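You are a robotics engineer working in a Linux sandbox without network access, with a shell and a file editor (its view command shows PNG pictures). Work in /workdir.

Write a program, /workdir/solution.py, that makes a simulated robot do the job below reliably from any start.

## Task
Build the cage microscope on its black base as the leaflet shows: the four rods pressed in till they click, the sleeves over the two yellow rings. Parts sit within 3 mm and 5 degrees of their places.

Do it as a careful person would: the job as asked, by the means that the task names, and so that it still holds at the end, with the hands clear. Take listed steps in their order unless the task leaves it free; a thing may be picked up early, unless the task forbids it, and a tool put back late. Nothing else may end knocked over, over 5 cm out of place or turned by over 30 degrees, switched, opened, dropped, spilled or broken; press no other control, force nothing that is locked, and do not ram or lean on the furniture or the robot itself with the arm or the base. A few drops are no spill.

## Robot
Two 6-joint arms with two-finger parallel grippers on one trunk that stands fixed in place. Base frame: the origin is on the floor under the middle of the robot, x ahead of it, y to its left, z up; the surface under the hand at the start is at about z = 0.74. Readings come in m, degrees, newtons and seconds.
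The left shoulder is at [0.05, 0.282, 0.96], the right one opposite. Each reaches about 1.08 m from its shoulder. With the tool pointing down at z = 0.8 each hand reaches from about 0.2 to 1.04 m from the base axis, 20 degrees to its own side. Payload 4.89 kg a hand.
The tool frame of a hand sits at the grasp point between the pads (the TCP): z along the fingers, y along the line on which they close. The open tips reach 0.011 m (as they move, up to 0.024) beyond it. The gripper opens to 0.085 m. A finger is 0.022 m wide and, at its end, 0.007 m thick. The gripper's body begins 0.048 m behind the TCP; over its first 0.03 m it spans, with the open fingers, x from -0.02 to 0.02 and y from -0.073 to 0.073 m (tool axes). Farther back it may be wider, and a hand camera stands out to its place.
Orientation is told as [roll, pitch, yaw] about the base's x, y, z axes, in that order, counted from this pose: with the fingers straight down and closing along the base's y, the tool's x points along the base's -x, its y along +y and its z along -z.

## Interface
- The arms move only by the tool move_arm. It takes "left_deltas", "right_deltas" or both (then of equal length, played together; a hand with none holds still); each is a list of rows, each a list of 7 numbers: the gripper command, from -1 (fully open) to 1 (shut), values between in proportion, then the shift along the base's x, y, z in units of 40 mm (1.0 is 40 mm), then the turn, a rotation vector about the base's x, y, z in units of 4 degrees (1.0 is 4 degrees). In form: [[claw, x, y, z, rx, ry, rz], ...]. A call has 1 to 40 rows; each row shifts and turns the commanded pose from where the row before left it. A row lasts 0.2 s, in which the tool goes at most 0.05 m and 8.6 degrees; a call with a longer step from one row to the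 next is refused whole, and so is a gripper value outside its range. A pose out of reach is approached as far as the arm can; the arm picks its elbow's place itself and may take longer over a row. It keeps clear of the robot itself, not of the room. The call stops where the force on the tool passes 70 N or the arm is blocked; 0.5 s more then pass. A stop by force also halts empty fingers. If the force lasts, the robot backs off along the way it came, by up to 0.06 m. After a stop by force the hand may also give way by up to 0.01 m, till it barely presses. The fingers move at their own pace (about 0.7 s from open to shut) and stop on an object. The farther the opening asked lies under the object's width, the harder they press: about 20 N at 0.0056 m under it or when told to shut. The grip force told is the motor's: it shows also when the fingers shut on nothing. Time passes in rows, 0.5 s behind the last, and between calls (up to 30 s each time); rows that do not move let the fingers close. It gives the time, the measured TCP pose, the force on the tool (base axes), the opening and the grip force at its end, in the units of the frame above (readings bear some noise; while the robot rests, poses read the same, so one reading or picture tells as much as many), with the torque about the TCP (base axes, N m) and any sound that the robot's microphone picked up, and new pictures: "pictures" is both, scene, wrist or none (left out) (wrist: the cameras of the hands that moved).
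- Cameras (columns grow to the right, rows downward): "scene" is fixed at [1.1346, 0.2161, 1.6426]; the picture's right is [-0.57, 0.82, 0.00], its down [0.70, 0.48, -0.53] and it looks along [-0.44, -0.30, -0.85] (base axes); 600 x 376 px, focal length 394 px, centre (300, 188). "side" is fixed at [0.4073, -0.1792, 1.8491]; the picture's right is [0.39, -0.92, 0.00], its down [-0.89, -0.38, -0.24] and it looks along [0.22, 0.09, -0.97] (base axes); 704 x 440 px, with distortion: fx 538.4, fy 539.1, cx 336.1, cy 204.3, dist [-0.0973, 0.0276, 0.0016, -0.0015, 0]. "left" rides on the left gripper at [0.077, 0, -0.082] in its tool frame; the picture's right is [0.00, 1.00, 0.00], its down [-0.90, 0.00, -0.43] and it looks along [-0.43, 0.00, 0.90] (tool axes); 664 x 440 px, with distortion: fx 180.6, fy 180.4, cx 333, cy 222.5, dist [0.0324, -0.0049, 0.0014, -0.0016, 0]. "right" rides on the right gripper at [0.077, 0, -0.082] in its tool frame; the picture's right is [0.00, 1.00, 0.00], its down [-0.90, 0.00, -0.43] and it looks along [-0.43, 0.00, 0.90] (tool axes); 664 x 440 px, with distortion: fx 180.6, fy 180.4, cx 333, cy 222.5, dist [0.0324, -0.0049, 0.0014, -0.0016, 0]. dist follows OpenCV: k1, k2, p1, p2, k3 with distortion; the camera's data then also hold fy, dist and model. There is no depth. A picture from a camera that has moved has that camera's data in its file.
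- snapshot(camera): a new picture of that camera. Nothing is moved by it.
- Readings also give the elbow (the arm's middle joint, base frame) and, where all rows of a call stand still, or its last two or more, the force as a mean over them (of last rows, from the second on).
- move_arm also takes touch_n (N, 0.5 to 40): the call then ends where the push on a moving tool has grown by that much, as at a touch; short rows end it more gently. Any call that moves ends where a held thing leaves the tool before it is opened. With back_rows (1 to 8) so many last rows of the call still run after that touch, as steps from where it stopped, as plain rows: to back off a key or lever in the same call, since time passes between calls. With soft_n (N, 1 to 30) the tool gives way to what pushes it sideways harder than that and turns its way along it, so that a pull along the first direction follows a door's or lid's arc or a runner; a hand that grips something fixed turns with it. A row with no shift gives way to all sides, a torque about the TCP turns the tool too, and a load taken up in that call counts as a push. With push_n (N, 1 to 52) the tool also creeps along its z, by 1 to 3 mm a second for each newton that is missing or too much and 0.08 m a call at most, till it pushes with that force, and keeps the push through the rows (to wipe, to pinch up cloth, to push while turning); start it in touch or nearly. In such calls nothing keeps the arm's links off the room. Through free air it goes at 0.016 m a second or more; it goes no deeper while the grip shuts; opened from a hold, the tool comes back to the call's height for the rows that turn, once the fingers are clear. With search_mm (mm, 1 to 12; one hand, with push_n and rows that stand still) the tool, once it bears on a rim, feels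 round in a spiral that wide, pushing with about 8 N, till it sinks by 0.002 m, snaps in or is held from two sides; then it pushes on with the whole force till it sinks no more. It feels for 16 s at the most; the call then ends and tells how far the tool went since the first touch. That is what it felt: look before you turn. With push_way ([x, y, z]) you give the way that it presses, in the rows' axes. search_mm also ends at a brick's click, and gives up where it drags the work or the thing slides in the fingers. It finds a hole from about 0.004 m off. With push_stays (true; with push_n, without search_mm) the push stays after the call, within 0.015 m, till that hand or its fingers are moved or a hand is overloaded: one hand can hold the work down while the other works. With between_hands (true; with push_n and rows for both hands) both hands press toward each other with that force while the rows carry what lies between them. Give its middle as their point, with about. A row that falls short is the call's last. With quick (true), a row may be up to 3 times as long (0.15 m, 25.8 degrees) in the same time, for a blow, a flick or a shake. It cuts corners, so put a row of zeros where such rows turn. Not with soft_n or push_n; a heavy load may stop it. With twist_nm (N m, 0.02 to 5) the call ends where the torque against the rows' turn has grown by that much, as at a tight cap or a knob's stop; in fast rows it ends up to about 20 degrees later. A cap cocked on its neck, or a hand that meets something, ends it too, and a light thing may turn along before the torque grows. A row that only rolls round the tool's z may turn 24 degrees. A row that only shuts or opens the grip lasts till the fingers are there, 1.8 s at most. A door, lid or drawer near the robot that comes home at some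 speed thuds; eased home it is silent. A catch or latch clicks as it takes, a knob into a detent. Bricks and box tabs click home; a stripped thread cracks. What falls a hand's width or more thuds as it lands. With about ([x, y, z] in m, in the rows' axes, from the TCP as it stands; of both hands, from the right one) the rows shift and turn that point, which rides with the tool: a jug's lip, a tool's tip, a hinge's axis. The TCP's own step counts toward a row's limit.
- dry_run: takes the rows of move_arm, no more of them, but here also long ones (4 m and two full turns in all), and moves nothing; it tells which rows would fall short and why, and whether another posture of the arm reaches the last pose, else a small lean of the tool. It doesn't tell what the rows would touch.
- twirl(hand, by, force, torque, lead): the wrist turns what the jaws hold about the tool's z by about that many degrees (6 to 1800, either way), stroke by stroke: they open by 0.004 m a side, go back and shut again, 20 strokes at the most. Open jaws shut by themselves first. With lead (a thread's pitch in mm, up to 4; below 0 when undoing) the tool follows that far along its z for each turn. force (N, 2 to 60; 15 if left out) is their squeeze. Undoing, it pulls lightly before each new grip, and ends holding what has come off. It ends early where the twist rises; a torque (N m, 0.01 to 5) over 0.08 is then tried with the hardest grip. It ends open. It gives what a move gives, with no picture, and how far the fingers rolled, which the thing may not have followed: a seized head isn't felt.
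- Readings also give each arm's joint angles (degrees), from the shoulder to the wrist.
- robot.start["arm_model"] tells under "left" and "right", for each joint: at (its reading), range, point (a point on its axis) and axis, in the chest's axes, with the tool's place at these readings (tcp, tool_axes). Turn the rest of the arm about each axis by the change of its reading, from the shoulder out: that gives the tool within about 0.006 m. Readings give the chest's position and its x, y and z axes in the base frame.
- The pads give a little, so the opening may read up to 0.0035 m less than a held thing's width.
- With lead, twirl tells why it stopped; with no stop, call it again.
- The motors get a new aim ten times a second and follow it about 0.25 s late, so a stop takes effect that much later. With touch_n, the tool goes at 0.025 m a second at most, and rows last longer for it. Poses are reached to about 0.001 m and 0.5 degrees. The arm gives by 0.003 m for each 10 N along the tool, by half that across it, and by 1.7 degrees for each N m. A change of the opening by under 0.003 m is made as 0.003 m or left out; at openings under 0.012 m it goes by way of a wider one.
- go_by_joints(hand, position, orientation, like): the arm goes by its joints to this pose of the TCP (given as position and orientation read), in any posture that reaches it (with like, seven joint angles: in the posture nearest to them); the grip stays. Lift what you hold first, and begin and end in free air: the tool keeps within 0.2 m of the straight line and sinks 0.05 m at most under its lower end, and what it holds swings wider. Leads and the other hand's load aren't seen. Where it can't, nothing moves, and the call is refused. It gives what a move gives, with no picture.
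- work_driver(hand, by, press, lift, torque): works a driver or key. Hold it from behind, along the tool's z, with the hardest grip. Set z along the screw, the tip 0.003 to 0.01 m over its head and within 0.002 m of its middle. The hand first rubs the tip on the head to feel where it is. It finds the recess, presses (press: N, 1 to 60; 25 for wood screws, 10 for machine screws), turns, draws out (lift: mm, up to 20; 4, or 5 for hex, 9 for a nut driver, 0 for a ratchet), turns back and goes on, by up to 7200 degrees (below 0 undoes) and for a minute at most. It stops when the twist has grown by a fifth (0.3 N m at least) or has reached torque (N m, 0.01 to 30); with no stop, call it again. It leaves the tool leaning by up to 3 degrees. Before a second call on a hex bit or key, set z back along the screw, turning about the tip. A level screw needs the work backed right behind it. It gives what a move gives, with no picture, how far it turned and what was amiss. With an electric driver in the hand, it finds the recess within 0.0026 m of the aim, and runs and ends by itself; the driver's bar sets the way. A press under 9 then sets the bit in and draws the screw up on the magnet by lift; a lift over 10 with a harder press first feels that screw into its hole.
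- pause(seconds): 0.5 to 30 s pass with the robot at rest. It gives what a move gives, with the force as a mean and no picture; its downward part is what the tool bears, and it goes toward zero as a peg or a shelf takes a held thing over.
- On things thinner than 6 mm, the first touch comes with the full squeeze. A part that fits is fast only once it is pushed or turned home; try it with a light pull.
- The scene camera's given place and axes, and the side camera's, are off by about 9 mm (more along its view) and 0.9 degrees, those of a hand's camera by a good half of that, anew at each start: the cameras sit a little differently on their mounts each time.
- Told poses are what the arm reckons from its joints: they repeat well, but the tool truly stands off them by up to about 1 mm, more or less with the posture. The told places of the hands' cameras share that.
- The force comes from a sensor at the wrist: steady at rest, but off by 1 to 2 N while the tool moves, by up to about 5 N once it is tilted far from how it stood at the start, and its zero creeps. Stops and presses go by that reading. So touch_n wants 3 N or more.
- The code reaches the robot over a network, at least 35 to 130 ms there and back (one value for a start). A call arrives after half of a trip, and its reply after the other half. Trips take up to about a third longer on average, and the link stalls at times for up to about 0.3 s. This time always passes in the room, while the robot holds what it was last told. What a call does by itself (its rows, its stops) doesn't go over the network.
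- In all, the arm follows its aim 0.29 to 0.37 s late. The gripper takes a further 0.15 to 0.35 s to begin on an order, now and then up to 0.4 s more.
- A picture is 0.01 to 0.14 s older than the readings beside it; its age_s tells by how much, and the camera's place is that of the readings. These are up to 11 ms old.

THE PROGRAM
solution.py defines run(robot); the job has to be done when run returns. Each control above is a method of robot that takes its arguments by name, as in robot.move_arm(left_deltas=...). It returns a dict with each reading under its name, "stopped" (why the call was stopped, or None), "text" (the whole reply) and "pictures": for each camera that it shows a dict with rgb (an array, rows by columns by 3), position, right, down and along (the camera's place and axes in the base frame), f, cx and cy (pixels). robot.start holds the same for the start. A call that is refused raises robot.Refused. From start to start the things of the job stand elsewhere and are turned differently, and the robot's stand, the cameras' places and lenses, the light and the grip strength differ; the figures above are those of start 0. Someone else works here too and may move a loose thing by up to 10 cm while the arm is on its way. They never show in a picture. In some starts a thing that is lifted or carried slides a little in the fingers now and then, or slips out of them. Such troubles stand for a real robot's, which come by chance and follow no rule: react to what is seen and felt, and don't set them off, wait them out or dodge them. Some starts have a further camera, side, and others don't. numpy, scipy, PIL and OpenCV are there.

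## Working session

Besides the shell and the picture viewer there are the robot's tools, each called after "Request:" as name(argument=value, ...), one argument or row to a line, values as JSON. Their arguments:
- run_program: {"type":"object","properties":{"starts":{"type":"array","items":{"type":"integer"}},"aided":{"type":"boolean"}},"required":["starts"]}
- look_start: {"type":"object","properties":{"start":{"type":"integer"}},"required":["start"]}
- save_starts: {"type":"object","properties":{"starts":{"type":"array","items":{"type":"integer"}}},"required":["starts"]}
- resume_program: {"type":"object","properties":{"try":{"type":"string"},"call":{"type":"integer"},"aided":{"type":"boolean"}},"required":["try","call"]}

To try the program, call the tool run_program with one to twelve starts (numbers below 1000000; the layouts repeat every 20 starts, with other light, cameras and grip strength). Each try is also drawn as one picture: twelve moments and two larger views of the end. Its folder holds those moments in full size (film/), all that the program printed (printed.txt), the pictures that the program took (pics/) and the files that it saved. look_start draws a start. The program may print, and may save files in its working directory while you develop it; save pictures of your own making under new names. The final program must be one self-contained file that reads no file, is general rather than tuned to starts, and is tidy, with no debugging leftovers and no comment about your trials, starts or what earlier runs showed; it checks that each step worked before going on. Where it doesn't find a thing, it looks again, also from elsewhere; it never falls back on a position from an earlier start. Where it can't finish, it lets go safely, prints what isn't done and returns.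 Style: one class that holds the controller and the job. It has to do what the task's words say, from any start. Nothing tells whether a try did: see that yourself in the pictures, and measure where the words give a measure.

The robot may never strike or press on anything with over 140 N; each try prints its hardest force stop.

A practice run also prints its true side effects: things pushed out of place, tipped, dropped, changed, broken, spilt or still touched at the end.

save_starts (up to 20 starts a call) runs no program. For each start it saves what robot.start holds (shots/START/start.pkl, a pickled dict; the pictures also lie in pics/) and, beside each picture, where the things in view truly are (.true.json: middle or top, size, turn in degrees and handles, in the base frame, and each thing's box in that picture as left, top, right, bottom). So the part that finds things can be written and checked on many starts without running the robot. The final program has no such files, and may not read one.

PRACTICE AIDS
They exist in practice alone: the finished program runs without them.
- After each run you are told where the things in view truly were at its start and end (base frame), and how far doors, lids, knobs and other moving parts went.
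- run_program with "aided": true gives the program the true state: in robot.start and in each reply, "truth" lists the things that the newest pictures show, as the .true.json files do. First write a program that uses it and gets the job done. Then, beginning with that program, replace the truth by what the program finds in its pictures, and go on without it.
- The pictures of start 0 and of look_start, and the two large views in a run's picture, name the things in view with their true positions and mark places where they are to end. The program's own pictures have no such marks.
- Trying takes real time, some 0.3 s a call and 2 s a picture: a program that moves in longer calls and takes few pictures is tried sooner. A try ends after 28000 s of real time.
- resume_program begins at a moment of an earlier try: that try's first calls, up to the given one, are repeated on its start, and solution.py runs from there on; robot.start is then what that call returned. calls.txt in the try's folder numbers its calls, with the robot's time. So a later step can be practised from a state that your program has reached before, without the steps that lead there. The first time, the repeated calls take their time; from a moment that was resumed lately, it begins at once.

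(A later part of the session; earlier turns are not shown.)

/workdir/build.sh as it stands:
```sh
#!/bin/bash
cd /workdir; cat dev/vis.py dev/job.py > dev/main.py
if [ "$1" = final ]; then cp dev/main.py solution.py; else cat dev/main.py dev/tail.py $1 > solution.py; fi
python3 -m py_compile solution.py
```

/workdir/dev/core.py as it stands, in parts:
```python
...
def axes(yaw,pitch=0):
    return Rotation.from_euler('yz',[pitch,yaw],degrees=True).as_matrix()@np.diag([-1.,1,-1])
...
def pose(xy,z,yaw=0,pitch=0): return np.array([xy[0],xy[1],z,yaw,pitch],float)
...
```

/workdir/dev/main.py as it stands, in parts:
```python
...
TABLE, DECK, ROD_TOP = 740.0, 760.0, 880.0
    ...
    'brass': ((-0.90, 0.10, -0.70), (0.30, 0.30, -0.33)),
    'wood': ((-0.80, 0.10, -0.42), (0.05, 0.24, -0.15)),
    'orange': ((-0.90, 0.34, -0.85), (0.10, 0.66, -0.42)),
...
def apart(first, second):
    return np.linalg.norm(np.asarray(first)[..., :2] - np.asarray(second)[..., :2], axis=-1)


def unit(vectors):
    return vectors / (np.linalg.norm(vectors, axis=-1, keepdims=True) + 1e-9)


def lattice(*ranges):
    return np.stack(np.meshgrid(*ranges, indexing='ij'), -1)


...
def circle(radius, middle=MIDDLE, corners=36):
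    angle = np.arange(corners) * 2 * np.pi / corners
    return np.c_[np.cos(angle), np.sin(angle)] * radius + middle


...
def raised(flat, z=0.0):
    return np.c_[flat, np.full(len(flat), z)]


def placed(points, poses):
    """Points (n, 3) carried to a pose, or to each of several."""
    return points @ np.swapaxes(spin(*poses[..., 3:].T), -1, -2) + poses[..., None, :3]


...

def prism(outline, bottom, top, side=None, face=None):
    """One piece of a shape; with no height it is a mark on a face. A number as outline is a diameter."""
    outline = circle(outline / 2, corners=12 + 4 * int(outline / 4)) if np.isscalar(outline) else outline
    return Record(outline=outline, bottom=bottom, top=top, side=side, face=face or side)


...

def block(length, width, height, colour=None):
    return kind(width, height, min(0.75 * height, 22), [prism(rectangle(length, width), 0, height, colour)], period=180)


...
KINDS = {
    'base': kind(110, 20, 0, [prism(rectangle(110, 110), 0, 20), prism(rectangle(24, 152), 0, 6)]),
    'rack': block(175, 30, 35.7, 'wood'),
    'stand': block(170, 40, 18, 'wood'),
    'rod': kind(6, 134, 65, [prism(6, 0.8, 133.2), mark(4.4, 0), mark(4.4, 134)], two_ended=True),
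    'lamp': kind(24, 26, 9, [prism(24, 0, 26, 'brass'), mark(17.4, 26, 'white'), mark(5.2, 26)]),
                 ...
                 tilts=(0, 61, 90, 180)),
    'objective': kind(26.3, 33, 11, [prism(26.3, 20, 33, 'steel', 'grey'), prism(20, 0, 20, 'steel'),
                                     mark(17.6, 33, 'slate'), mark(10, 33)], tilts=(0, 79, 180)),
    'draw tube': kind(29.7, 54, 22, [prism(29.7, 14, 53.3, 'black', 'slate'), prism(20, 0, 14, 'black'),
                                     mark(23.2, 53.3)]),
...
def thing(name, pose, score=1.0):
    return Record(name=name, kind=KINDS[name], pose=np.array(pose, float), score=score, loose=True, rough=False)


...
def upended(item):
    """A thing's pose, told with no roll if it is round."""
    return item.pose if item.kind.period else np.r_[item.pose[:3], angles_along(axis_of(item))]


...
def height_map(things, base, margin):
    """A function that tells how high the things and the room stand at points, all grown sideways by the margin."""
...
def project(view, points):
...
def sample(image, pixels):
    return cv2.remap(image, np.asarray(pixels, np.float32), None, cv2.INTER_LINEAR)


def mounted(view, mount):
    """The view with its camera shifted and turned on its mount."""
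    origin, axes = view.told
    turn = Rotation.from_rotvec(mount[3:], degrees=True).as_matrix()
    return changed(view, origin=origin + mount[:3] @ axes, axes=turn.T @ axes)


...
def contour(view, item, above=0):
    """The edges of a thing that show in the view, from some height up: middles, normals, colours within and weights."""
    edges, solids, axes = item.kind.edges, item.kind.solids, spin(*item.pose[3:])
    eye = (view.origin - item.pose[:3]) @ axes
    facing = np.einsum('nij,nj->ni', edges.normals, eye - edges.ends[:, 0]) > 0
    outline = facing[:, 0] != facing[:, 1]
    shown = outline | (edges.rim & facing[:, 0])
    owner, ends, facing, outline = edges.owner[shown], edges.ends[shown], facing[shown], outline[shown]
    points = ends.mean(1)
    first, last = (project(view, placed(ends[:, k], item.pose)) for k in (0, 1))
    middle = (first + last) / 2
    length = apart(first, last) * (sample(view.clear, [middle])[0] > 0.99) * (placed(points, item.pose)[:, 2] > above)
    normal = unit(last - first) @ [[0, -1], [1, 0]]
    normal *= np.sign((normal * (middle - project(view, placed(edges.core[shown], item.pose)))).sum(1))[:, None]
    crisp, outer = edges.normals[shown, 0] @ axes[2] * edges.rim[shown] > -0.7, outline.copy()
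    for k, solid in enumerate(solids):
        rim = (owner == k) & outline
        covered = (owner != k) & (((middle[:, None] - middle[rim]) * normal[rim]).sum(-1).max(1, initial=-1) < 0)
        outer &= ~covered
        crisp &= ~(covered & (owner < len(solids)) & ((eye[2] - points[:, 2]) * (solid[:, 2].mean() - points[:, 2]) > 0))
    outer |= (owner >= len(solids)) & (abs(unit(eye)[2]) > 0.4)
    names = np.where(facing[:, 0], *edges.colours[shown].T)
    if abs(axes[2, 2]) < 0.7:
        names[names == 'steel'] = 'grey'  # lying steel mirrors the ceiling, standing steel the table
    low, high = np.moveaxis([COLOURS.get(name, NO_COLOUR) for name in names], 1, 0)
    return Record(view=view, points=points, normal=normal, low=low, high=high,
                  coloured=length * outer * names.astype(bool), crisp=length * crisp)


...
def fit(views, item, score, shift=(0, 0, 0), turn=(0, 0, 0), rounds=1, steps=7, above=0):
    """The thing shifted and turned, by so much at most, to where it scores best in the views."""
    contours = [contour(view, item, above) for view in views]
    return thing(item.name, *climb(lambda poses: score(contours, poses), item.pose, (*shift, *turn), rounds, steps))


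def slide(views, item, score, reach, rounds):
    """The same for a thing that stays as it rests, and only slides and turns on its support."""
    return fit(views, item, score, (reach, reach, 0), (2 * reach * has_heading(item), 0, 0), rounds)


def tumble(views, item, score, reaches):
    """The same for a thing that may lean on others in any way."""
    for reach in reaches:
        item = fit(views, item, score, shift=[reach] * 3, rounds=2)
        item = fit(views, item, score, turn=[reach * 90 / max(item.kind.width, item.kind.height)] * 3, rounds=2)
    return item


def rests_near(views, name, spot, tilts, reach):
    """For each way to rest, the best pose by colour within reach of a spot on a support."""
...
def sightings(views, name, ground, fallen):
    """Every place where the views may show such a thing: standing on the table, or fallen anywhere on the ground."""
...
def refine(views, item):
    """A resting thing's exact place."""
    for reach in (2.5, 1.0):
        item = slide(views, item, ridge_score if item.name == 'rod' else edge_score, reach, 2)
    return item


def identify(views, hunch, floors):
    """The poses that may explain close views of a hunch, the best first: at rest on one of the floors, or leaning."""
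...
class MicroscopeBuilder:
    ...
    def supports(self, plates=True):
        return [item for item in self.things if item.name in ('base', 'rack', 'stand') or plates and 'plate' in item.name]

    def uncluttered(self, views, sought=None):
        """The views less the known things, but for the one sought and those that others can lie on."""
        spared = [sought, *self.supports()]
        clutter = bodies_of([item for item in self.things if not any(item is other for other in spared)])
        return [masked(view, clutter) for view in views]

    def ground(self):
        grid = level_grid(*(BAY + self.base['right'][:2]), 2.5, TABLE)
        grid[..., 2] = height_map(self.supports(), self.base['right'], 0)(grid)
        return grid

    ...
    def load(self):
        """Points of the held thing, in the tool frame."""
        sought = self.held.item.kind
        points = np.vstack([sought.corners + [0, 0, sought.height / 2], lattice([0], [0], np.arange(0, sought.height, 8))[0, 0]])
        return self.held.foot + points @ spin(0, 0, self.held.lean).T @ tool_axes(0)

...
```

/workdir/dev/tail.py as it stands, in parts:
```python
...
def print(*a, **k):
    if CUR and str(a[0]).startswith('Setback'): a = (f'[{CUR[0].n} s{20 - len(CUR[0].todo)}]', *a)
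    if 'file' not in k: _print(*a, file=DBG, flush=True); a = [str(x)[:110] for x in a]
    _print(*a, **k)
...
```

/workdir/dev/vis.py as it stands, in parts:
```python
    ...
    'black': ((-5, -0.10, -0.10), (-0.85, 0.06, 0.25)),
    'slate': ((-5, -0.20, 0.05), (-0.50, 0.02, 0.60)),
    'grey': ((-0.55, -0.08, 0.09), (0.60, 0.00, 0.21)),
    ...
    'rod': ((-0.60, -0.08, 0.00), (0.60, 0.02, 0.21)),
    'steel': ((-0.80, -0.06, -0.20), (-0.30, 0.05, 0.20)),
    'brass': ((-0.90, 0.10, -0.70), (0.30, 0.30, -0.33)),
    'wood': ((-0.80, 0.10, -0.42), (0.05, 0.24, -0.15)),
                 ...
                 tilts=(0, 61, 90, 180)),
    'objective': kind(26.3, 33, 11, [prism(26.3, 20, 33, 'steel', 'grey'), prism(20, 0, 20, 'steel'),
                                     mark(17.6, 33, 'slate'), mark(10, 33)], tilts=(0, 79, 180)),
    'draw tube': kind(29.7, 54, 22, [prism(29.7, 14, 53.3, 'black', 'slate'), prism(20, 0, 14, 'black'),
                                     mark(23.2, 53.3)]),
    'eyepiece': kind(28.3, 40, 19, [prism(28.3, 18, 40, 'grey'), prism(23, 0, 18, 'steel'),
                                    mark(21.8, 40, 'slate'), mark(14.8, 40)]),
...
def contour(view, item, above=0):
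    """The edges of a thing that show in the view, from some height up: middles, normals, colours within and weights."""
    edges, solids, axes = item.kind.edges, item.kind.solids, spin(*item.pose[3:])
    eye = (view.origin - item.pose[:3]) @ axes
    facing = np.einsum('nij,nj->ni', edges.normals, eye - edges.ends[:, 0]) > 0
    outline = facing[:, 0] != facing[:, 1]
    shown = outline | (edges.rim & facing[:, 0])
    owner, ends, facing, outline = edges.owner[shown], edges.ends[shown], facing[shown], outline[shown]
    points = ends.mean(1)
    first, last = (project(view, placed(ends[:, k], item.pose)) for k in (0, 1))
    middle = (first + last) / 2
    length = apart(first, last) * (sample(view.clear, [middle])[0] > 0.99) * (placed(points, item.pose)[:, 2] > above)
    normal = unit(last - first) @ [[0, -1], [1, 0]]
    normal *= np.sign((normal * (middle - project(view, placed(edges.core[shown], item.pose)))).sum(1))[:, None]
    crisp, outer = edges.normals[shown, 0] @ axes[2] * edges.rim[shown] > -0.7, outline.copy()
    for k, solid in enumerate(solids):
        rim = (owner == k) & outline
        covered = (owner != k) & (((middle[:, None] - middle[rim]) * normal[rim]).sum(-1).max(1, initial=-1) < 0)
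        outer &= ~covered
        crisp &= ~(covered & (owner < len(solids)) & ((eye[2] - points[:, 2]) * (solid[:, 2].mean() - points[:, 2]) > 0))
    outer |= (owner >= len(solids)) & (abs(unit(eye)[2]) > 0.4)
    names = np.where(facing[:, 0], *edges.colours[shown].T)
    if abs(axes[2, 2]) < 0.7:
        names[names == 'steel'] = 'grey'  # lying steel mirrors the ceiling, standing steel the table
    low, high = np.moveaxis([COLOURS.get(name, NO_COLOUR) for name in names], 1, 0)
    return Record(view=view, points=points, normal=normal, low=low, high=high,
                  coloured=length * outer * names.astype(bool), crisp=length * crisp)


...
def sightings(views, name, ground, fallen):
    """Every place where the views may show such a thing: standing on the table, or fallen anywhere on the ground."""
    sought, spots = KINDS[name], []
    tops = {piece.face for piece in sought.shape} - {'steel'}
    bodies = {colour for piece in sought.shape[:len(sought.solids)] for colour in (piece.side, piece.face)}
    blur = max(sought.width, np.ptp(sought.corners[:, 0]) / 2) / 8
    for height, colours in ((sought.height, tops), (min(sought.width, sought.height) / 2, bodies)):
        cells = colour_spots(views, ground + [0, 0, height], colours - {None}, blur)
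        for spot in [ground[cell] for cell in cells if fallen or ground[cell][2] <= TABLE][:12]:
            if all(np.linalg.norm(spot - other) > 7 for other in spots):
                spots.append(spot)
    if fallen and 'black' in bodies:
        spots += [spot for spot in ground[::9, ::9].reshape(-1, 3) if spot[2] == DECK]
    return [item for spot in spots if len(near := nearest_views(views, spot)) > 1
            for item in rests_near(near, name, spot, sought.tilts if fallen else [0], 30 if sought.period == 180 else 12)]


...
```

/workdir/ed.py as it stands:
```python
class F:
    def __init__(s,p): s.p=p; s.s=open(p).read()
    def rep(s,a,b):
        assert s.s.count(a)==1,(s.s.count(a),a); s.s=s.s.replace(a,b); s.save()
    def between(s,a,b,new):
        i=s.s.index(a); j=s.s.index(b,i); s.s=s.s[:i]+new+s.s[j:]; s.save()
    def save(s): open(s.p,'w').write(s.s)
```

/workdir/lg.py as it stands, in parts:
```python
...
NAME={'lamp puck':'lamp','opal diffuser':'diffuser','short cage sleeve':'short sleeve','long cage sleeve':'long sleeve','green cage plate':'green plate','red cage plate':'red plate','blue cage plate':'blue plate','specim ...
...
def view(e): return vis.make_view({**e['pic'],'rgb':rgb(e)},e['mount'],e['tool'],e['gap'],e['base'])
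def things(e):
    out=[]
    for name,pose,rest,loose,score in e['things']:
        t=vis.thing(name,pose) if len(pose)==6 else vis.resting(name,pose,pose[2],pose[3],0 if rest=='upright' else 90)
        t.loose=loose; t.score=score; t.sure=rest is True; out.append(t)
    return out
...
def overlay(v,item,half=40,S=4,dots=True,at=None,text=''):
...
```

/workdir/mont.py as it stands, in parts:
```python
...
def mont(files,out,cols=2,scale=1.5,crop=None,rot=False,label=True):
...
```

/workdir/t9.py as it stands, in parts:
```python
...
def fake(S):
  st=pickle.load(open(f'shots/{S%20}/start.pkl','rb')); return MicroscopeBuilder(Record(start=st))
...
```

View /workdir/v/a.png

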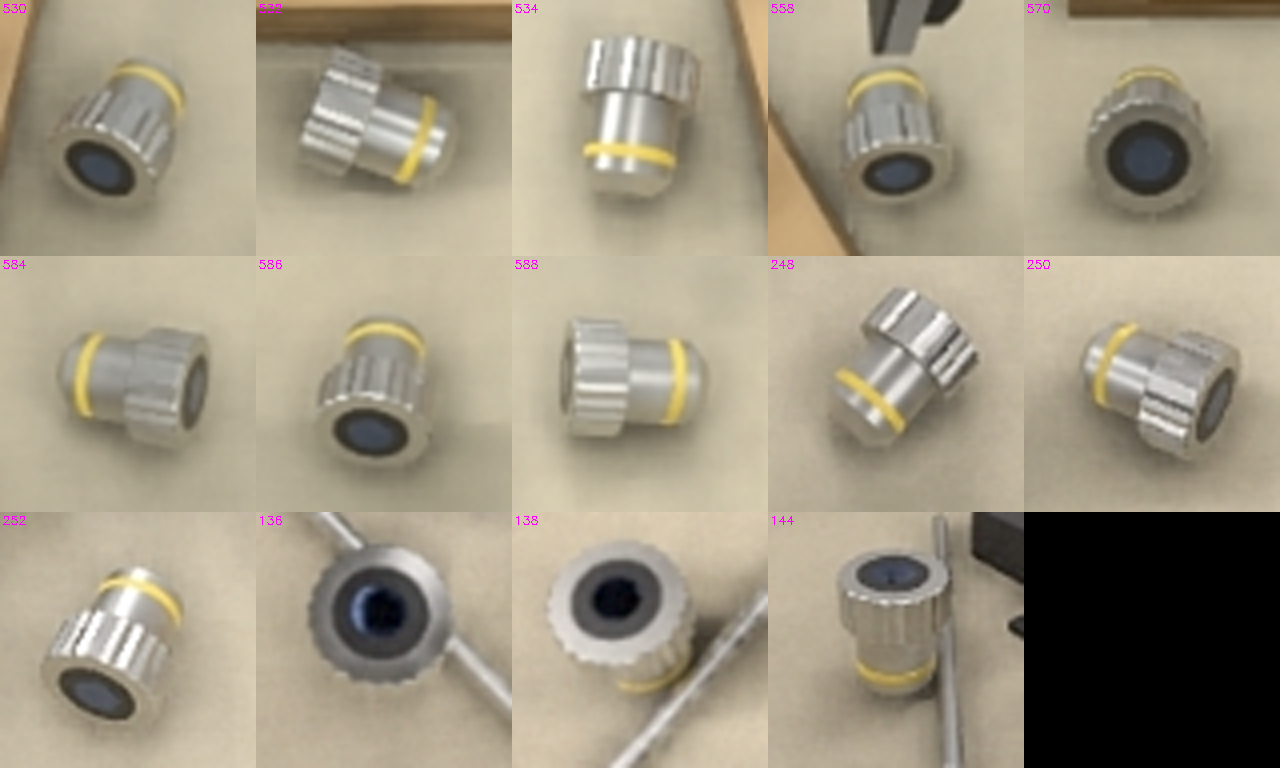

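```bash
cd /workdir && python3 - <<'E'
from ed import F
v=F('dev/vis.py')
v.between("def prism(","def block(",'''def prism(outline, bottom, top, side=None, face=None, solid=True):
    """One piece of a shape: a solid, or else a band painted round one. A number as outline is a diameter."""
    outline = circle(outline / 2, corners=12 + 4 * int(outline / 4)) if np.isscalar(outline) else outline
    return Record(outline=outline, bottom=bottom, top=top, side=side, face=face or side, solid=solid)


def mark(outline, height, colour=None):
    """A piece that is drawn on an end face."""
    return prism(outline, height, height, colour, solid=False)


def edges_of(piece):
    """A piece's edges: the ends, a point within, the two faces' normals and colours, and whether it is a rim."""
    start, stop = piece.outline, np.roll(piece.outline, -1, 0)
    sides = list(zip(start, stop, unit(raised((stop - start) @ [[0, -1], [1, 0]]))))
    level = (piece.bottom + piece.top) / 2
    core = (*start.mean(0), level)
    if piece.top == piece.bottom:
        way = (0, 0, 1 if level else -1)
        return [(((*a, level), (*b, level)), core, (way, way), (piece.face, None), True) for a, b, _ in sides]
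    if not piece.solid:
        return [(((*a, z), (*b, z)), (*(a + b) / 2, level), (out, out), (piece.side, None), True)
                for z in (piece.bottom, piece.top) for a, b, out in sides]
    levels = np.linspace(piece.bottom, piece.top, int((piece.top - piece.bottom) / 3) + 2)
    rims = [(((*a, z), (*b, z)), core, ((0, 0, way), out), (piece.face, piece.side), True)
            for z, way in ((piece.top, 1), (piece.bottom, -1)) for a, b, out in sides]
    flanks = [(((*a, low), (*a, high)), core, (sides[k - 1][2], out), (piece.side, piece.side), False)
              for k, (a, _, out) in enumerate(sides) for low, high in zip(levels, levels[1:])]
    return rims + flanks


def kind(width, height, bite, shape, period=0, tilts=(0, 90, 180), two_ended=False):
    """A kind of thing, held by its top bite mm. It looks the same every period degrees, or is round.

    It can rest at each of the tilts. A two-ended one is the same upside down.
    """
    middle = np.array([0, 0, height / 2])
    edges = [(k, *edge) for k, piece in enumerate(shape) for edge in edges_of(piece)]
    owner, ends, core, normals, colours, rim = (np.array(column) for column in zip(*edges))
    edges = Record(owner=owner, ends=ends - middle, core=core - middle, normals=normals, colours=colours, rim=rim)
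    solids = [np.vstack([raised(piece.outline, piece.bottom), raised(piece.outline, piece.top)]) - middle
              for piece in shape if piece.solid]
    return Record(width=width, height=height, bite=bite, shape=shape, period=period, two_ended=two_ended,
                  tilts=tilts[:-1] if two_ended else tilts, solids=solids, corners=np.vstack(solids), edges=edges)


''')
v.between("    crisp, outer = edges.normals","    names = np.where(",'''    face, outer, hidden = edges.normals[shown, 0], outline.copy(), False
    for k, solid in enumerate(solids):
        rim, z = (owner == k) & outline, points[:, 2]
        covered = (owner != k) & (((middle[:, None] - middle[rim]) * normal[rim]).sum(-1).max(1, initial=-1) < 0)
        outer &= ~covered
        hidden |= covered & np.where(z < eye[2], z <= solid[:, 2].min(), z >= solid[:, 2].max())
    outer |= (owner >= len(solids)) & ~hidden & (face @ unit(eye) > 0.4)
    crisp = ~hidden & (face @ axes[2] * edges.rim[shown] > -0.7)
''')
v.rep("""prism(20, 0, 20, 'steel'),
                                     mark(17.6, 33, 'slate'), mark(10, 33)], tilts=(0, 79, 180)),""","""prism(20, 0, 20, 'steel'),
                                     prism(20.4, 6.5, 9, 'yellow', solid=False), mark(17.6, 33, 'slate'), mark(10, 33)],
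                      tilts=(0, 79, 180)),""")
v.rep("    'wood': (","    'yellow': ((-0.50, 0.04, -0.80), (0.50, 0.25, -0.25)),\n    'wood': (")
E
export OMP_NUM_THREADS=1 OPENBLAS_NUM_THREADS=1; ./build.sh; cat > q3.py <<'E'
from lg import *
from main import *
np.set_printoptions(precision=2)
D=[]
for run,ns,yaw in (('025_start102',(530,532,534),71),('025_start102',(584,586,588),90),('024_start28',(248,250,252),239)):
    L=load(run); E=[e for e in L if e['n'] in ns]; c=np.array([t for t in E[0]['truth'] if 'objective' in t['name']][0]['centre'])*1e3
    D.append(([view(e) for e in E],c))
def mk(b0,b1,d=20.4,side='steel',nose=3): return kind(26.3,33,11,[prism(26.3,20,33,side,'grey'),prism(20,nose,20,side),prism(d,b0,b1,'yellow',solid=False),mark(17.6,33,'slate'),mark(10,33)],tilts=(0,79,180))
if __name__=='__main__':
  for b0,b1 in ((4,6.5),(5,7.5),(6,8.5),(7,9.5),(8,10.5),(5.5,8.5),(6.25,8.25)):
    KINDS['objective']=mk(b0,b1,side=None,nose=0); out=[]
    for V,c in D:
        it=rests_near(V,'objective',np.r_[c[:2],TABLE],[79],9)[0]; r=refine(V,it); out.append((round(it.score,2),round(r.score,3),(r.pose[:2]-c[:2]).round(1).tolist()))
    print(b0,b1,*[f'{a} {b} {c}' for a,b,c in out],sep=' | ')
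  KINDS['objective']=mk(6,8.5,side=None,nose=0); ims=[]
  for V,c in D:
    it=refine(V,rests_near(V,'objective',np.r_[c[:2],TABLE],[79],9)[0]); ims+=[overlay(v,it,28,5) for v in V]
    for v in V:
        k=contour(v,it); m=(k.coloured>0)&(k.low[:,1]==0.04); px=project(v,placed(k.points,it.pose)); print(np.median(sample(v.tint,[px-1.5*k.normal])[0][m],0),end=' ')
  mont(ims,'v/a.png',5,1)
E
python3 q3.py
```

```text
4 | 6.5 | 0.54 0.158 [-0.6, -0.6] | 0.5 0.166 [-1.3, -0.1] | 0.49 0.168 [-0.5, -0.6]
5 | 7.5 | 0.53 0.156 [-0.8, -0.9] | 0.49 0.163 [-1.1, -0.2] | 0.5 0.163 [-0.3, -0.5]
6 | 8.5 | 0.61 0.151 [-0.3, -0.2] | 0.5 0.164 [-1.7, -0.1] | 0.5 0.165 [-0.6, -0.8]
7 | 9.5 | 0.64 0.161 [-0.6, -0.4] | 0.51 0.17 [-1.2, -0.1] | 0.53 0.171 [-0.5, -0.7]
8 | 10.5 | 0.64 0.16 [-0.7, -0.9] | 0.52 0.162 [-1.0, -0.2] | 0.52 0.164 [-0.4, -0.6]
5.5 | 8.5 | 0.61 0.149 [-0.8, -1.1] | 0.5 0.162 [-1.7, -0.2] | 0.5 0.163 [-0.7, -0.8]
6.25 | 8.25 | 0.59 0.153 [-0.7, -0.8] | 0.49 0.162 [-1.4, -0.2] | 0.49 0.164 [-0.5, -0.6]
[-0.06  0.03 -0.24] [-0.12  0.05 -0.31] [-0.02  0.06 -0.39] [ 0.01  0.05 -0.37] [-0.09  0.03 -0.28] [ 0.02  0.05 -0.41] [-0.05  0.06 -0.44] [-0.12  0.05 -0.3 ] [ 0.02  0.03 -0.25] 
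```

View /workdir/v/a.png

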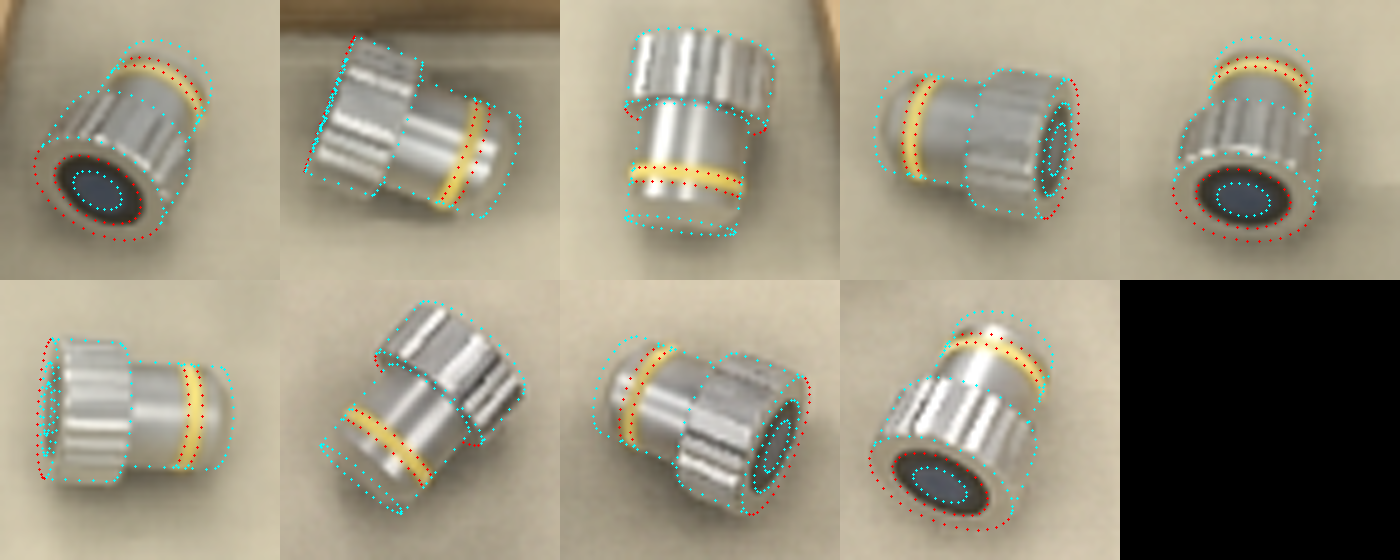

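```bash
cd /workdir && cat w3.py w4.py; python3 - <<'E'
from ed import F
v=F('dev/vis.py')
v.rep("""[prism(26.3, 20, 33, 'steel', 'grey'), prism(20, 0, 20, 'steel'),
                                     prism(20.4, 6.5, 9, 'yellow', solid=False), mark(17.6, 33, 'slate'), mark(10, 33)],""","""[prism(26.3, 20, 33, None, 'steel'), prism(20, 1, 20),
                                     prism(20.4, 6.8, 9.3, 'yellow', solid=False), mark(17.6, 33, 'dark'), mark(10, 33)],""")
v.rep("prism(23, 0, 18, 'steel'),","prism(23, 0, 18),")
v.rep("    'steel': ((-0.80, -0.06, -0.20), (-0.30, 0.05, 0.20)),\n","    'steel': ((-0.55, -0.08, 0.09), (0.60, 0.00, 0.21)),\n")
v.rep("    'yellow': ((-0.50, 0.04, -0.80), (0.50, 0.25, -0.25)),","    'yellow': ((-0.50, 0.02, -0.80), (0.50, 0.20, -0.20)),")
v.rep("    'slate': (","    'dark': ((-5, -0.20, -0.03), (-0.50, 0.03, 0.60)),\n    'slate': (")
v.rep("""    if abs(axes[2, 2]) < 0.7:
        names[names == 'steel'] = 'grey'  # lying steel mirrors the ceiling, standing steel the table
""","""    names[(names == 'steel') & (axes[2, 2] < 0.7)] = None  # unless it faces up, steel mirrors the table
""")
v.rep("tops = {piece.face for piece in sought.shape} - {'steel'}","tops = {piece.face for piece in sought.shape}")
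E
./build.sh
```

```text
from w1 import *
C=cases(); H=pickle.load(open('hunch.pkl','rb'))
def one(i):
    c=C[i]; K=[k for k in H[i] if apart(k[0],c['p'])<20]
    if c['name']=='rod' or not K or len(c['close'])<3: return None
    T,B,V,g=prep(c,'close'); h=thing(c['name'],*K[0]); t=time.time()
    hm=height_map([t for t in T if SUP(t)],B,0)
    floors=np.unique(hm(np.vstack([h.pose[:2]+circle(12),h.pose[:2]])).round())
    R=identify(V,h,floors); t=time.time()-t
    b=R[0]; tilt=np.degrees(np.arccos(axis_of(b)[2])); tt=c['truth']['tilt'] if c['truth'] else -1
    if b.kind.two_ended: tilt=min(tilt,180-tilt); tt=min(tt,180-tt)
    err=b.pose[:3]-c['p']; bad=np.linalg.norm(err)>2.5 or abs(tilt-tt)>8
    print(i,c['run'][-2:],c['name'],'BAD' if bad else '',err,int(tilt),tt,[(int(it.evidence),round(float(it.score),2),int(np.degrees(np.arccos(axis_of(it)[2])))) for it in R[:4]],round(t),flush=True)
    return i
if __name__=='__main__':
    from multiprocessing import Pool
    R=[r for r in Pool(2).map(one,range(len(C)),1) if r]
    pickle.dump(R,open('ident.pkl','wb'))
from w1 import *
C=cases(); H=pickle.load(open('hunch.pkl','rb'))
def one(i):
    c=C[i]; out=[]
    if len(c['close'])<3: return out
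    T,B,V,g=prep(c,'close'); hm=height_map([t for t in T if SUP(t)],B,0)
    if c['name']=='rod': K=[('rod',k) for k in H[i] if apart(k[0],c['p'])<90 and k[1]>.3]
    else: K=[(H_c['name'],k) for j,H_c in enumerate(C) if H_c['run']==c['run'] and H_c['name']!='rod' and j<=i and j>i-4 for k in H[j] if 25<apart(k[0],c['p'])<70 and k[1]>.25 and k[0][0]<B[0]+130 and apart(k[0],H_c['p'])>25]
    for name,k in K[:3]:
        h=thing(name,*k)
        floors=np.unique(hm(np.vstack([h.pose[:2]+circle(12),h.pose[:2]])).round())
        v,gain,tr,b=identify(V,h,floors)[0]
        print(i,name,round(float(k[1]),2),'->',int(gain),round(float(b.score),2),'per px',round(float(fit(V,b,edge_score).score),2),'RL'[tr<1],b.pose-[*B[:2],740,0,0,0],flush=True)
        out.append(overlay(V[1],b,70 if name=='rod' else 50,2 if name!='rod' else 1.43,True,text=f'{i} {name} {gain:.0f} {b.score:.2f}'))
    return out
if __name__=='__main__':
    from multiprocessing import Pool
    mont([im for r in Pool(2).map(one,range(len(C)),1) for im in r],'v/a.png',7,1)
```

```bash
cd /workdir && export OMP_NUM_THREADS=1 OPENBLAS_NUM_THREADS=1; cat > q4.py <<'E'
from lg import *
from main import *
from t9 import fake
import glob
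cv2.setNumThreads(1)
def tr(E,name):
    for e in E[::-1]:
        for t in e['truth'] or []:
            if NAME[t['name']]==name: return np.array(t['centre'])*1e3
def up(run):
    L=load(run); e=[e for e in L if e['step']==1][0]
    E=[x for x in L if x['step']==0 and 'survey' in x['tag']][:8]
    V=[mounted(view(x),e['memo']['mount'][x['hand']]) for x in E]
    x=fake(20); x.base=e['memo']['base']; x.things=[t for t in things(e) if t.name in('base','rack','stand')]
    out=[]
    for name in ('objective','eyepiece'):
        p=tr(E,name); S=sightings(x.uncluttered(V),name,x.ground(),False)
        out+=[name,round(max([t.score for t in S if apart(t.pose,p)<4] or [0]),2),round(max([t.score for t in S if apart(t.pose,p)>=8] or [0]),2)]
    for k in L:
        if k['tag'][-1:]==['check_seated'] and k['step'] in (13,18): out.append(round(fit([view(k)],things(k)[-1],colour_score,(1,1,0),steps=3).score,2))
    return (run,*map(str,out))
def ly(a):
    run,lo,hi,ins=a
    L=load(run); E=[e for e in L if lo<=e['n']<=hi]; e=E[-1]; p=tr(E,'objective')
    x=fake(20); x.base=e['memo']['base']; x.things=[t for t in things(e) if t.name!='objective']
    S=sorted(sightings(x.uncluttered([view(e) for e in E]),'objective',x.ground(),True),key=lambda t:-t.score)
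    h=[t for t in S if apart(t.pose,p)<20][0]
    R=identify(x.uncluttered([view(e) for e in L if e['n'] in ins]),h,[TABLE])
    return run,[(int(apart(t.pose,p)),int(t.pose[5]),round(float(t.score),2)) for t in S[:7]],[(round(float(apart(t.pose,p)),1),int(t.pose[5]),round(float(t.score),2),int(t.evidence)) for t in R[:4]]
if __name__=='__main__':
    from multiprocessing import Pool
    P=Pool(2)
    for r in P.map(up,['023_start20','024_start27','024_start28','024_start37','024_start42','024_start43','024_start45','025_start101','025_start102','025_start103','025_start104']): print(*r)
    for r in P.map(ly,[('025_start102',521,529,(530,532,534)),('025_start102',575,583,(584,586,588)),('025_start102',601,620,(584,586,588)),('024_start28',233,241,(248,250,252))]): print(*r)
E
python3 q4.py
```

```text
023_start20 objective 0.89 0.39 eyepiece 0.89 0.38 0.76 0.86
024_start27 objective 0.84 0.4 eyepiece 0.93 0.37 0.74 0.87
024_start28 objective 0.88 0.38 eyepiece 0.9 0.38
024_start37 objective 0.88 0.4 eyepiece 0.95 0.39 0.8 0.89
024_start42 objective 0.88 0.45 eyepiece 0.89 0.37 0.8 0.91
024_start43 objective 0.9 0.46 eyepiece 0.92 0.36 0.75 0.83
024_start45 objective 0.97 0.43 eyepiece 0.92 0.4 0.83 0.88
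025_start101 objective 0.83 0.42 eyepiece 0.88 0.38
025_start102 objective 0.91 0.4 eyepiece 0.9 0.39
025_start103 objective 0.84 0.47 eyepiece 0.91 0.37
025_start104 objective 0.81 0.41 eyepiece 0.88 0.4
025_start102 [(0, 79, 0.87), (39, 79, 0.43), (294, 0, 0.35), (16, 180, 0.32), (242, 79, 0.31), (216, 0, 0.3), (279, 0, 0.29)] [(0.6, 79, 0.9, 49), (0.6, 79, 0.9, 42), (1.6, 0, 0.11, 1), (0.5, 12, 0.05, 0)]
025_start102 [(1, 79, 0.81), (69, 180, 0.52), (77, 79, 0.46), (170, 79, 0.27), (119, 79, 0.27), (171, 79, 0.26), (15, 180, 0.24)] [(1.3, 79, 0.93, 60), (1.0, 79, 0.94, 50), (5.1, 158, 0.2, 1), (11.2, 180, -0.01, 0)]
025_start102 [(1, 79, 0.91), (311, 0, 0.4), (264, 0, 0.34), (100, 79, 0.33), (118, 180, 0.28), (311, 0, 0.26), (285, 79, 0.26)] [(1.2, 79, 0.93, 60), (1.1, 78, 0.93, 50), (4.7, -11, 0.08, 1), (11.2, 180, -0.0, 0)]
024_start28 [(0, 79, 0.89), (0, 79, 0.89), (210, 79, 0.38), (444, 79, 0.36), (387, 0, 0.35), (387, 0, 0.35), (137, 79, 0.34)] [(0.8, 79, 0.89, 58), (0.9, 78, 0.88, 47), (4.4, -9, 0.23, 6), (5.2, 0, 0.09, 2)]
```

```bash
cd /workdir && export OMP_NUM_THREADS=1 OPENBLAS_NUM_THREADS=1; cat > q2.py <<'E'
from lg import *
from main import *
from t9 import fake
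ims=[]
for run,ns,pose in (('025_start101',(136,138,140),[691.8,-88.3,744.1,-35.1,-5.9,92.2]),('025_start104',(333,335,337),[706.5,-109.9,743.5,156.1,4.1,91]),('025_start104',(350,352,354),[712,-116.7,751.6,-25.6,6.7,92.5]),('025_start102',(222,224,226),[607.6,-218.3,757.9,90.4,5.9,75.8]),('025_start102',(243,245,247),[608.3,-224.6,763.2,92.2,-2.8,67])):
    L=load(run); E=[e for e in L if e['n'] in ns]; x=fake(20); x.things=[t for t in things(E[0])][:-1]; x.base=E[0]['memo']['base']
    V=x.uncluttered([view(e) for e in E]); h=thing('rod',pose)
    floors=np.unique(height_map(x.supports(), x.base['right'], 0)(h.pose[:2] + circle(12)).round())
    R=identify(V,h,floors); print(run,[(r.pose.round(1).tolist(),round(float(r.score),2),int(r.evidence)) for r in R])
    R2=[slide(V,slide(V,r,edge_score,4,2),edge_score,1.5,2) if r.pose[5]==90 else tumble(V,r,edge_score,(4,2,1)) for r in R]
    for r in R2: r.score=fit(V,r,ridge_score).score; r.evidence=r.score*fit(V,r,edge_gain).score*(1 if r.pose[5]==90 else .8)
    R2.sort(key=lambda r:-r.evidence); print('   ',[(r.pose.round(1).tolist(),round(float(r.score),2),int(r.evidence)) for r in R2])
    ims+=[overlay(v,R[0],90,2) for v in V[:2]]+[overlay(v,R2[0],90,2) for v in V[:2]]
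mont(ims,'v/a.png',4,0.8)
E
python3 q2.py
```

```text
025_start101 [([691.2, -82.2, 743.0, -37.1, 0.0, 90.0], 0.67, 31), ([691.3, -78.2, 736.9, -35.1, -2.0, 92.7], 0.65, 16)]
    [([689.8, -85.0, 743.0, -37.1, 0.0, 90.0], 0.49, 35), ([691.7, -82.3, 735.4, -36.8, -6.4, 89.9], 0.48, 30)]
025_start104 [([704.9, -114.4, 744.3, 156.1, 6.8, 90.6], 0.79, 20), ([705.0, -115.0, 743.0, 155.3, 0.0, 90.0], 0.8, 15)]
    [([706.6, -114.0, 743.0, 155.7, 0.0, 90.0], 0.58, 45), ([707.4, -112.9, 741.1, 155.7, 2.3, 91.4], 0.58, 43)]
025_start104 [([690.9, -107.9, 744.5, -25.6, 16.6, 92.0], 0.8, 25), ([686.8, -106.4, 743.0, -24.6, 0.0, 90.0], 0.78, 19)]
    [([692.6, -107.5, 743.0, -24.6, 0.0, 90.0], 0.56, 42), ([696.1, -106.6, 743.2, -26.3, 18.3, 92.5], 0.49, 33)]
025_start102 [([602.7, -222.8, 763.0, 90.5, 0.0, 90.0], 0.64, 45), ([601.5, -222.8, 763.0, 93.8, 8.3, 71.2], 0.8, 39), ([608.1, -220.7, 749.0, 82.3, 0.0, 90.0], 0.63, 28), ([609.9, -216.9, 743.0, 84.0, 0.0, 90.0], 0.6, 25)]
    [([602.6, -224.1, 763.0, 90.2, 0.0, 90.0], 0.62, 44), ([602.2, -217.4, 765.5, 97.0, 6.5, 70.5], 0.56, 40), ([607.9, -223.5, 749.0, 86.4, 0.0, 90.0], 0.51, 30), ([602.9, -213.3, 743.0, 91.2, 0.0, 90.0], 0.44, 28)]
025_start102 [([608.3, -227.4, 764.0, 90.4, -5.2, 66.6], 0.76, 51), ([608.2, -218.6, 763.0, 85.7, 0.0, 90.0], 0.72, 43), ([610.6, -221.4, 743.0, 90.0, 0.0, 90.0], 0.62, 42), ([612.9, -221.6, 749.0, 85.9, 0.0, 90.0], 0.61, 35)]
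    [([608.7, -223.8, 763.0, 89.0, 0.0, 90.0], 0.62, 52), ([609.2, -223.0, 760.4, 89.6, -10.3, 66.1], 0.59, 45), ([610.1, -222.3, 743.0, 89.5, 0.0, 90.0], 0.57, 45), ([609.9, -217.6, 749.0, 92.3, 0.0, 90.0], 0.41, 35)]
```

View /workdir/v/a.png

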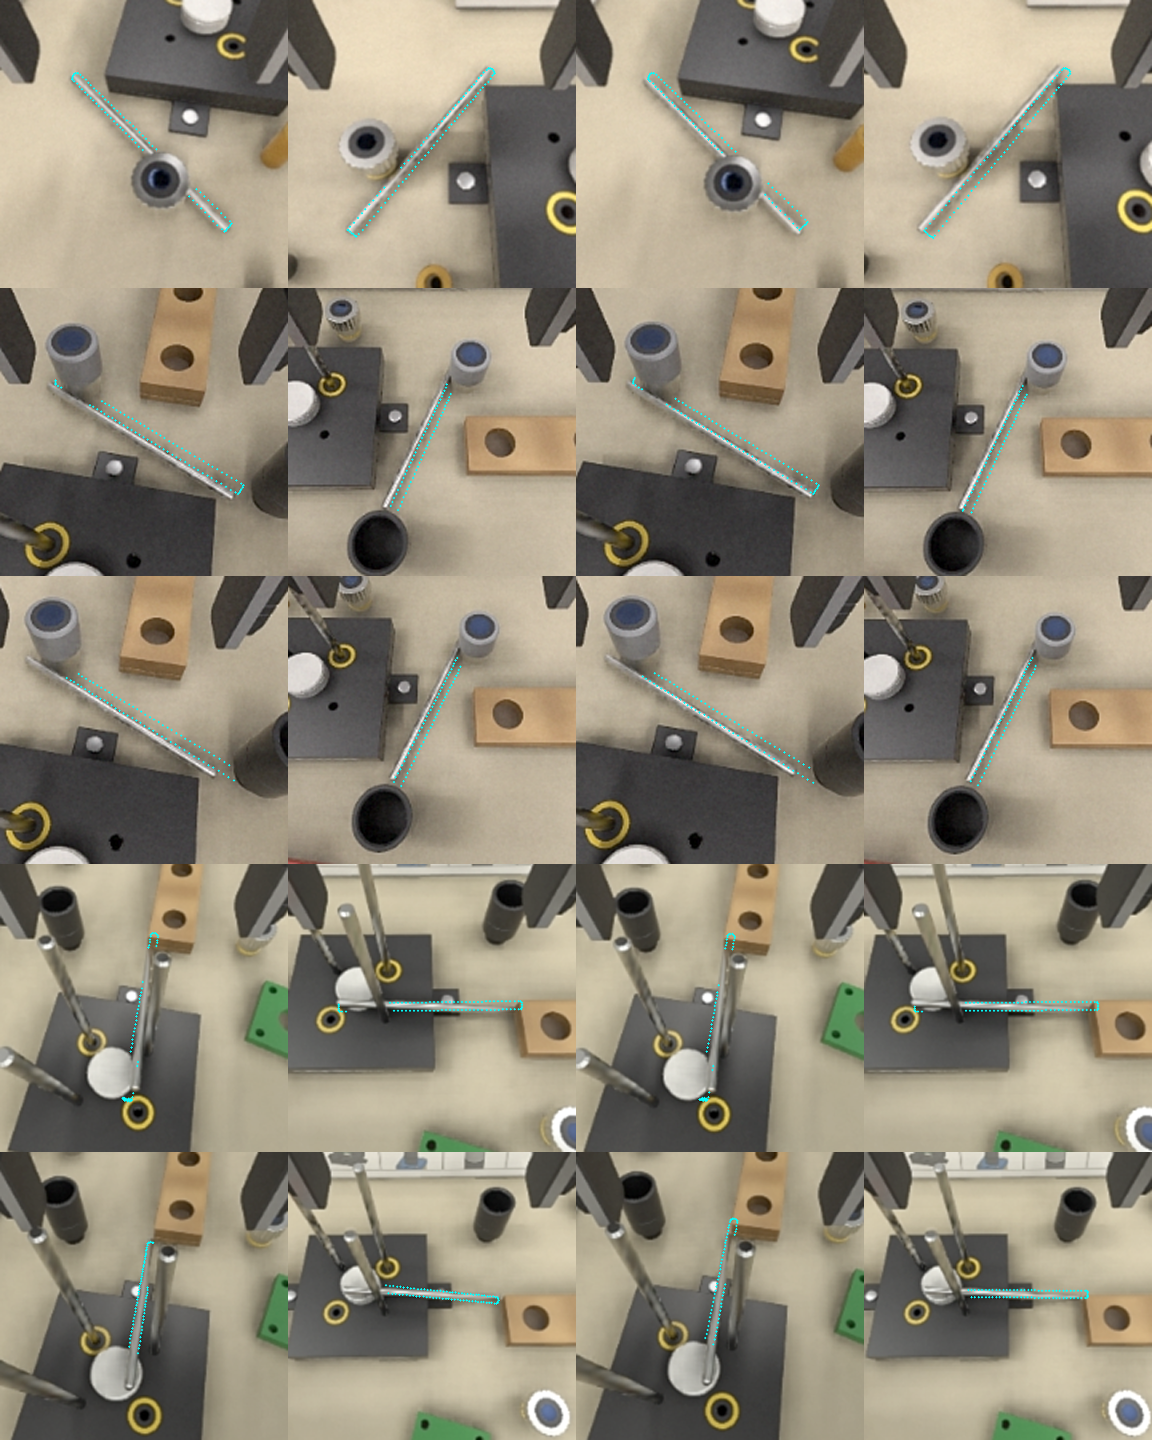

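```bash
cd /workdir && export OMP_NUM_THREADS=1 OPENBLAS_NUM_THREADS=1; cat > q5.py <<'E'
from lg import *
import main
from main import *
from t9 import fake
cv2.setNumThreads(1)
W=float(sys.argv[1]); S=float(sys.argv[2])
def ridge2(contours, poses):
    stations = np.r_[-81, -76, -71, np.linspace(-64, 64, 18), 71, 76, 81]
    axis = placed(lattice([0], [0], stations)[0, 0], poses)
    way, inside = unit(axis[:, -1:] - axis[:, :1]), np.abs(stations) < 67
    total, count = 0, 3
    for view in (c.view for c in contours):
        pixels = project(view, axis)
        across = project(view, axis + unit(np.cross(way, axis - view.origin))) - pixels
        left, right, *middles = (sample(view.soft, pixels + d * across) @ [-W, 0, 1] for d in (-5, 5, -1.5, 0, 1.5))
        ridge = np.tanh(np.maximum(np.mean(middles, 0) - np.maximum(left, right), 0) / S)
        weight = sample(view.clear, pixels)
        total, count = total + (ridge * weight) @ np.where(inside, 1, -2), count + weight @ inside
    return total / count
ims=[]
for run,ns,pose in (('025_start101',(136,138,140),[691.8,-88.3,744.1,-35.1,-5.9,92.2]),('025_start104',(350,352,354),[712,-116.7,751.6,-25.6,6.7,92.5]),('025_start102',(222,224,226),[607.6,-218.3,757.9,90.4,5.9,75.8]),('025_start102',(243,245,247),[608.3,-224.6,763.2,92.2,-2.8,67]),('025_start103',(202,204,206),[601.7,-26.4,755.9,-106.2,2.2,77.4]),('025_start104',(188,190,192),[499.2,-66.9,772.9,-86.4,-0.4,74.5]),('025_start101',(130,132,134),[793.2,-172.8,760.4,-98.6,5.6,78.9])):
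    L=load(run); E=[e for e in L if e['n'] in ns]; x=fake(20); x.things=[t for t in things(E[0])][:-1]; x.base=E[0]['memo']['base']
    V=x.uncluttered([view(e) for e in E]); h=thing('rod',pose)
    floors=np.unique(height_map(x.supports(), x.base['right'], 0)(h.pose[:2] + circle(12)).round())
    main.ridge_score=ridge2
    R=main.identify(V,h,floors); print(run,[(upended(r).round(1).tolist(),round(float(r.score),2),int(r.evidence)) for r in R])
    if len(ims)<15: ims+=[overlay(v,R[0],90,2) for v in V]
mont(ims,'v/a.png',3,0.8)
E
python3 q5.py 0.7 0.08
```

```text
025_start101 [([730.9, -110.4, 746.7, -37.6, 0.0, 89.9], 0.36, 3), ([729.7, -109.1, 743.0, -38.4, 0.0, 90.0], 0.35, 1)]
025_start104 [([694.8, -103.1, 743.0, -22.8, 0.0, 90.0], 0.64, 32), ([688.2, -100.9, 746.2, -24.1, 0.0, 88.6], 0.67, 27)]
025_start102 [([602.5, -219.5, 764.0, 93.3, 0.0, 75.4], 0.63, 42), ([602.6, -216.5, 763.0, 90.5, 0.0, 90.0], 0.56, 37), ([603.4, -217.3, 749.0, 92.5, 0.0, 90.0], 0.46, 27), ([603.6, -218.5, 743.0, 93.6, 0.0, 90.0], 0.4, 26)]
025_start102 [([609.1, -223.4, 761.3, 94.8, 0.0, 67.3], 0.61, 44), ([608.6, -218.8, 763.0, 89.0, 0.0, 90.0], 0.55, 44), ([609.8, -224.9, 749.0, 92.4, 0.0, 90.0], 0.45, 38), ([610.6, -220.5, 743.0, 92.4, 0.0, 90.0], 0.43, 34)]
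025_start103 [([602.0, -23.3, 756.3, -106.7, 0.0, 78.2], 0.77, 58), ([601.9, -23.9, 743.0, -107.3, 0.0, 90.0], 0.4, 21)]
025_start104 [([500.2, -60.7, 768.0, -85.7, 0.0, 74.6], 0.01, 0), ([508.7, -58.0, 743.0, -84.5, 0.0, 90.0], 0.01, 0)]
025_start101 [([793.5, -205.0, 743.0, -103.9, 0.0, 90.0], 0.04, -1), ([790.3, -210.4, 776.8, -104.1, 0.0, 79.8], 0.08, -1)]
```

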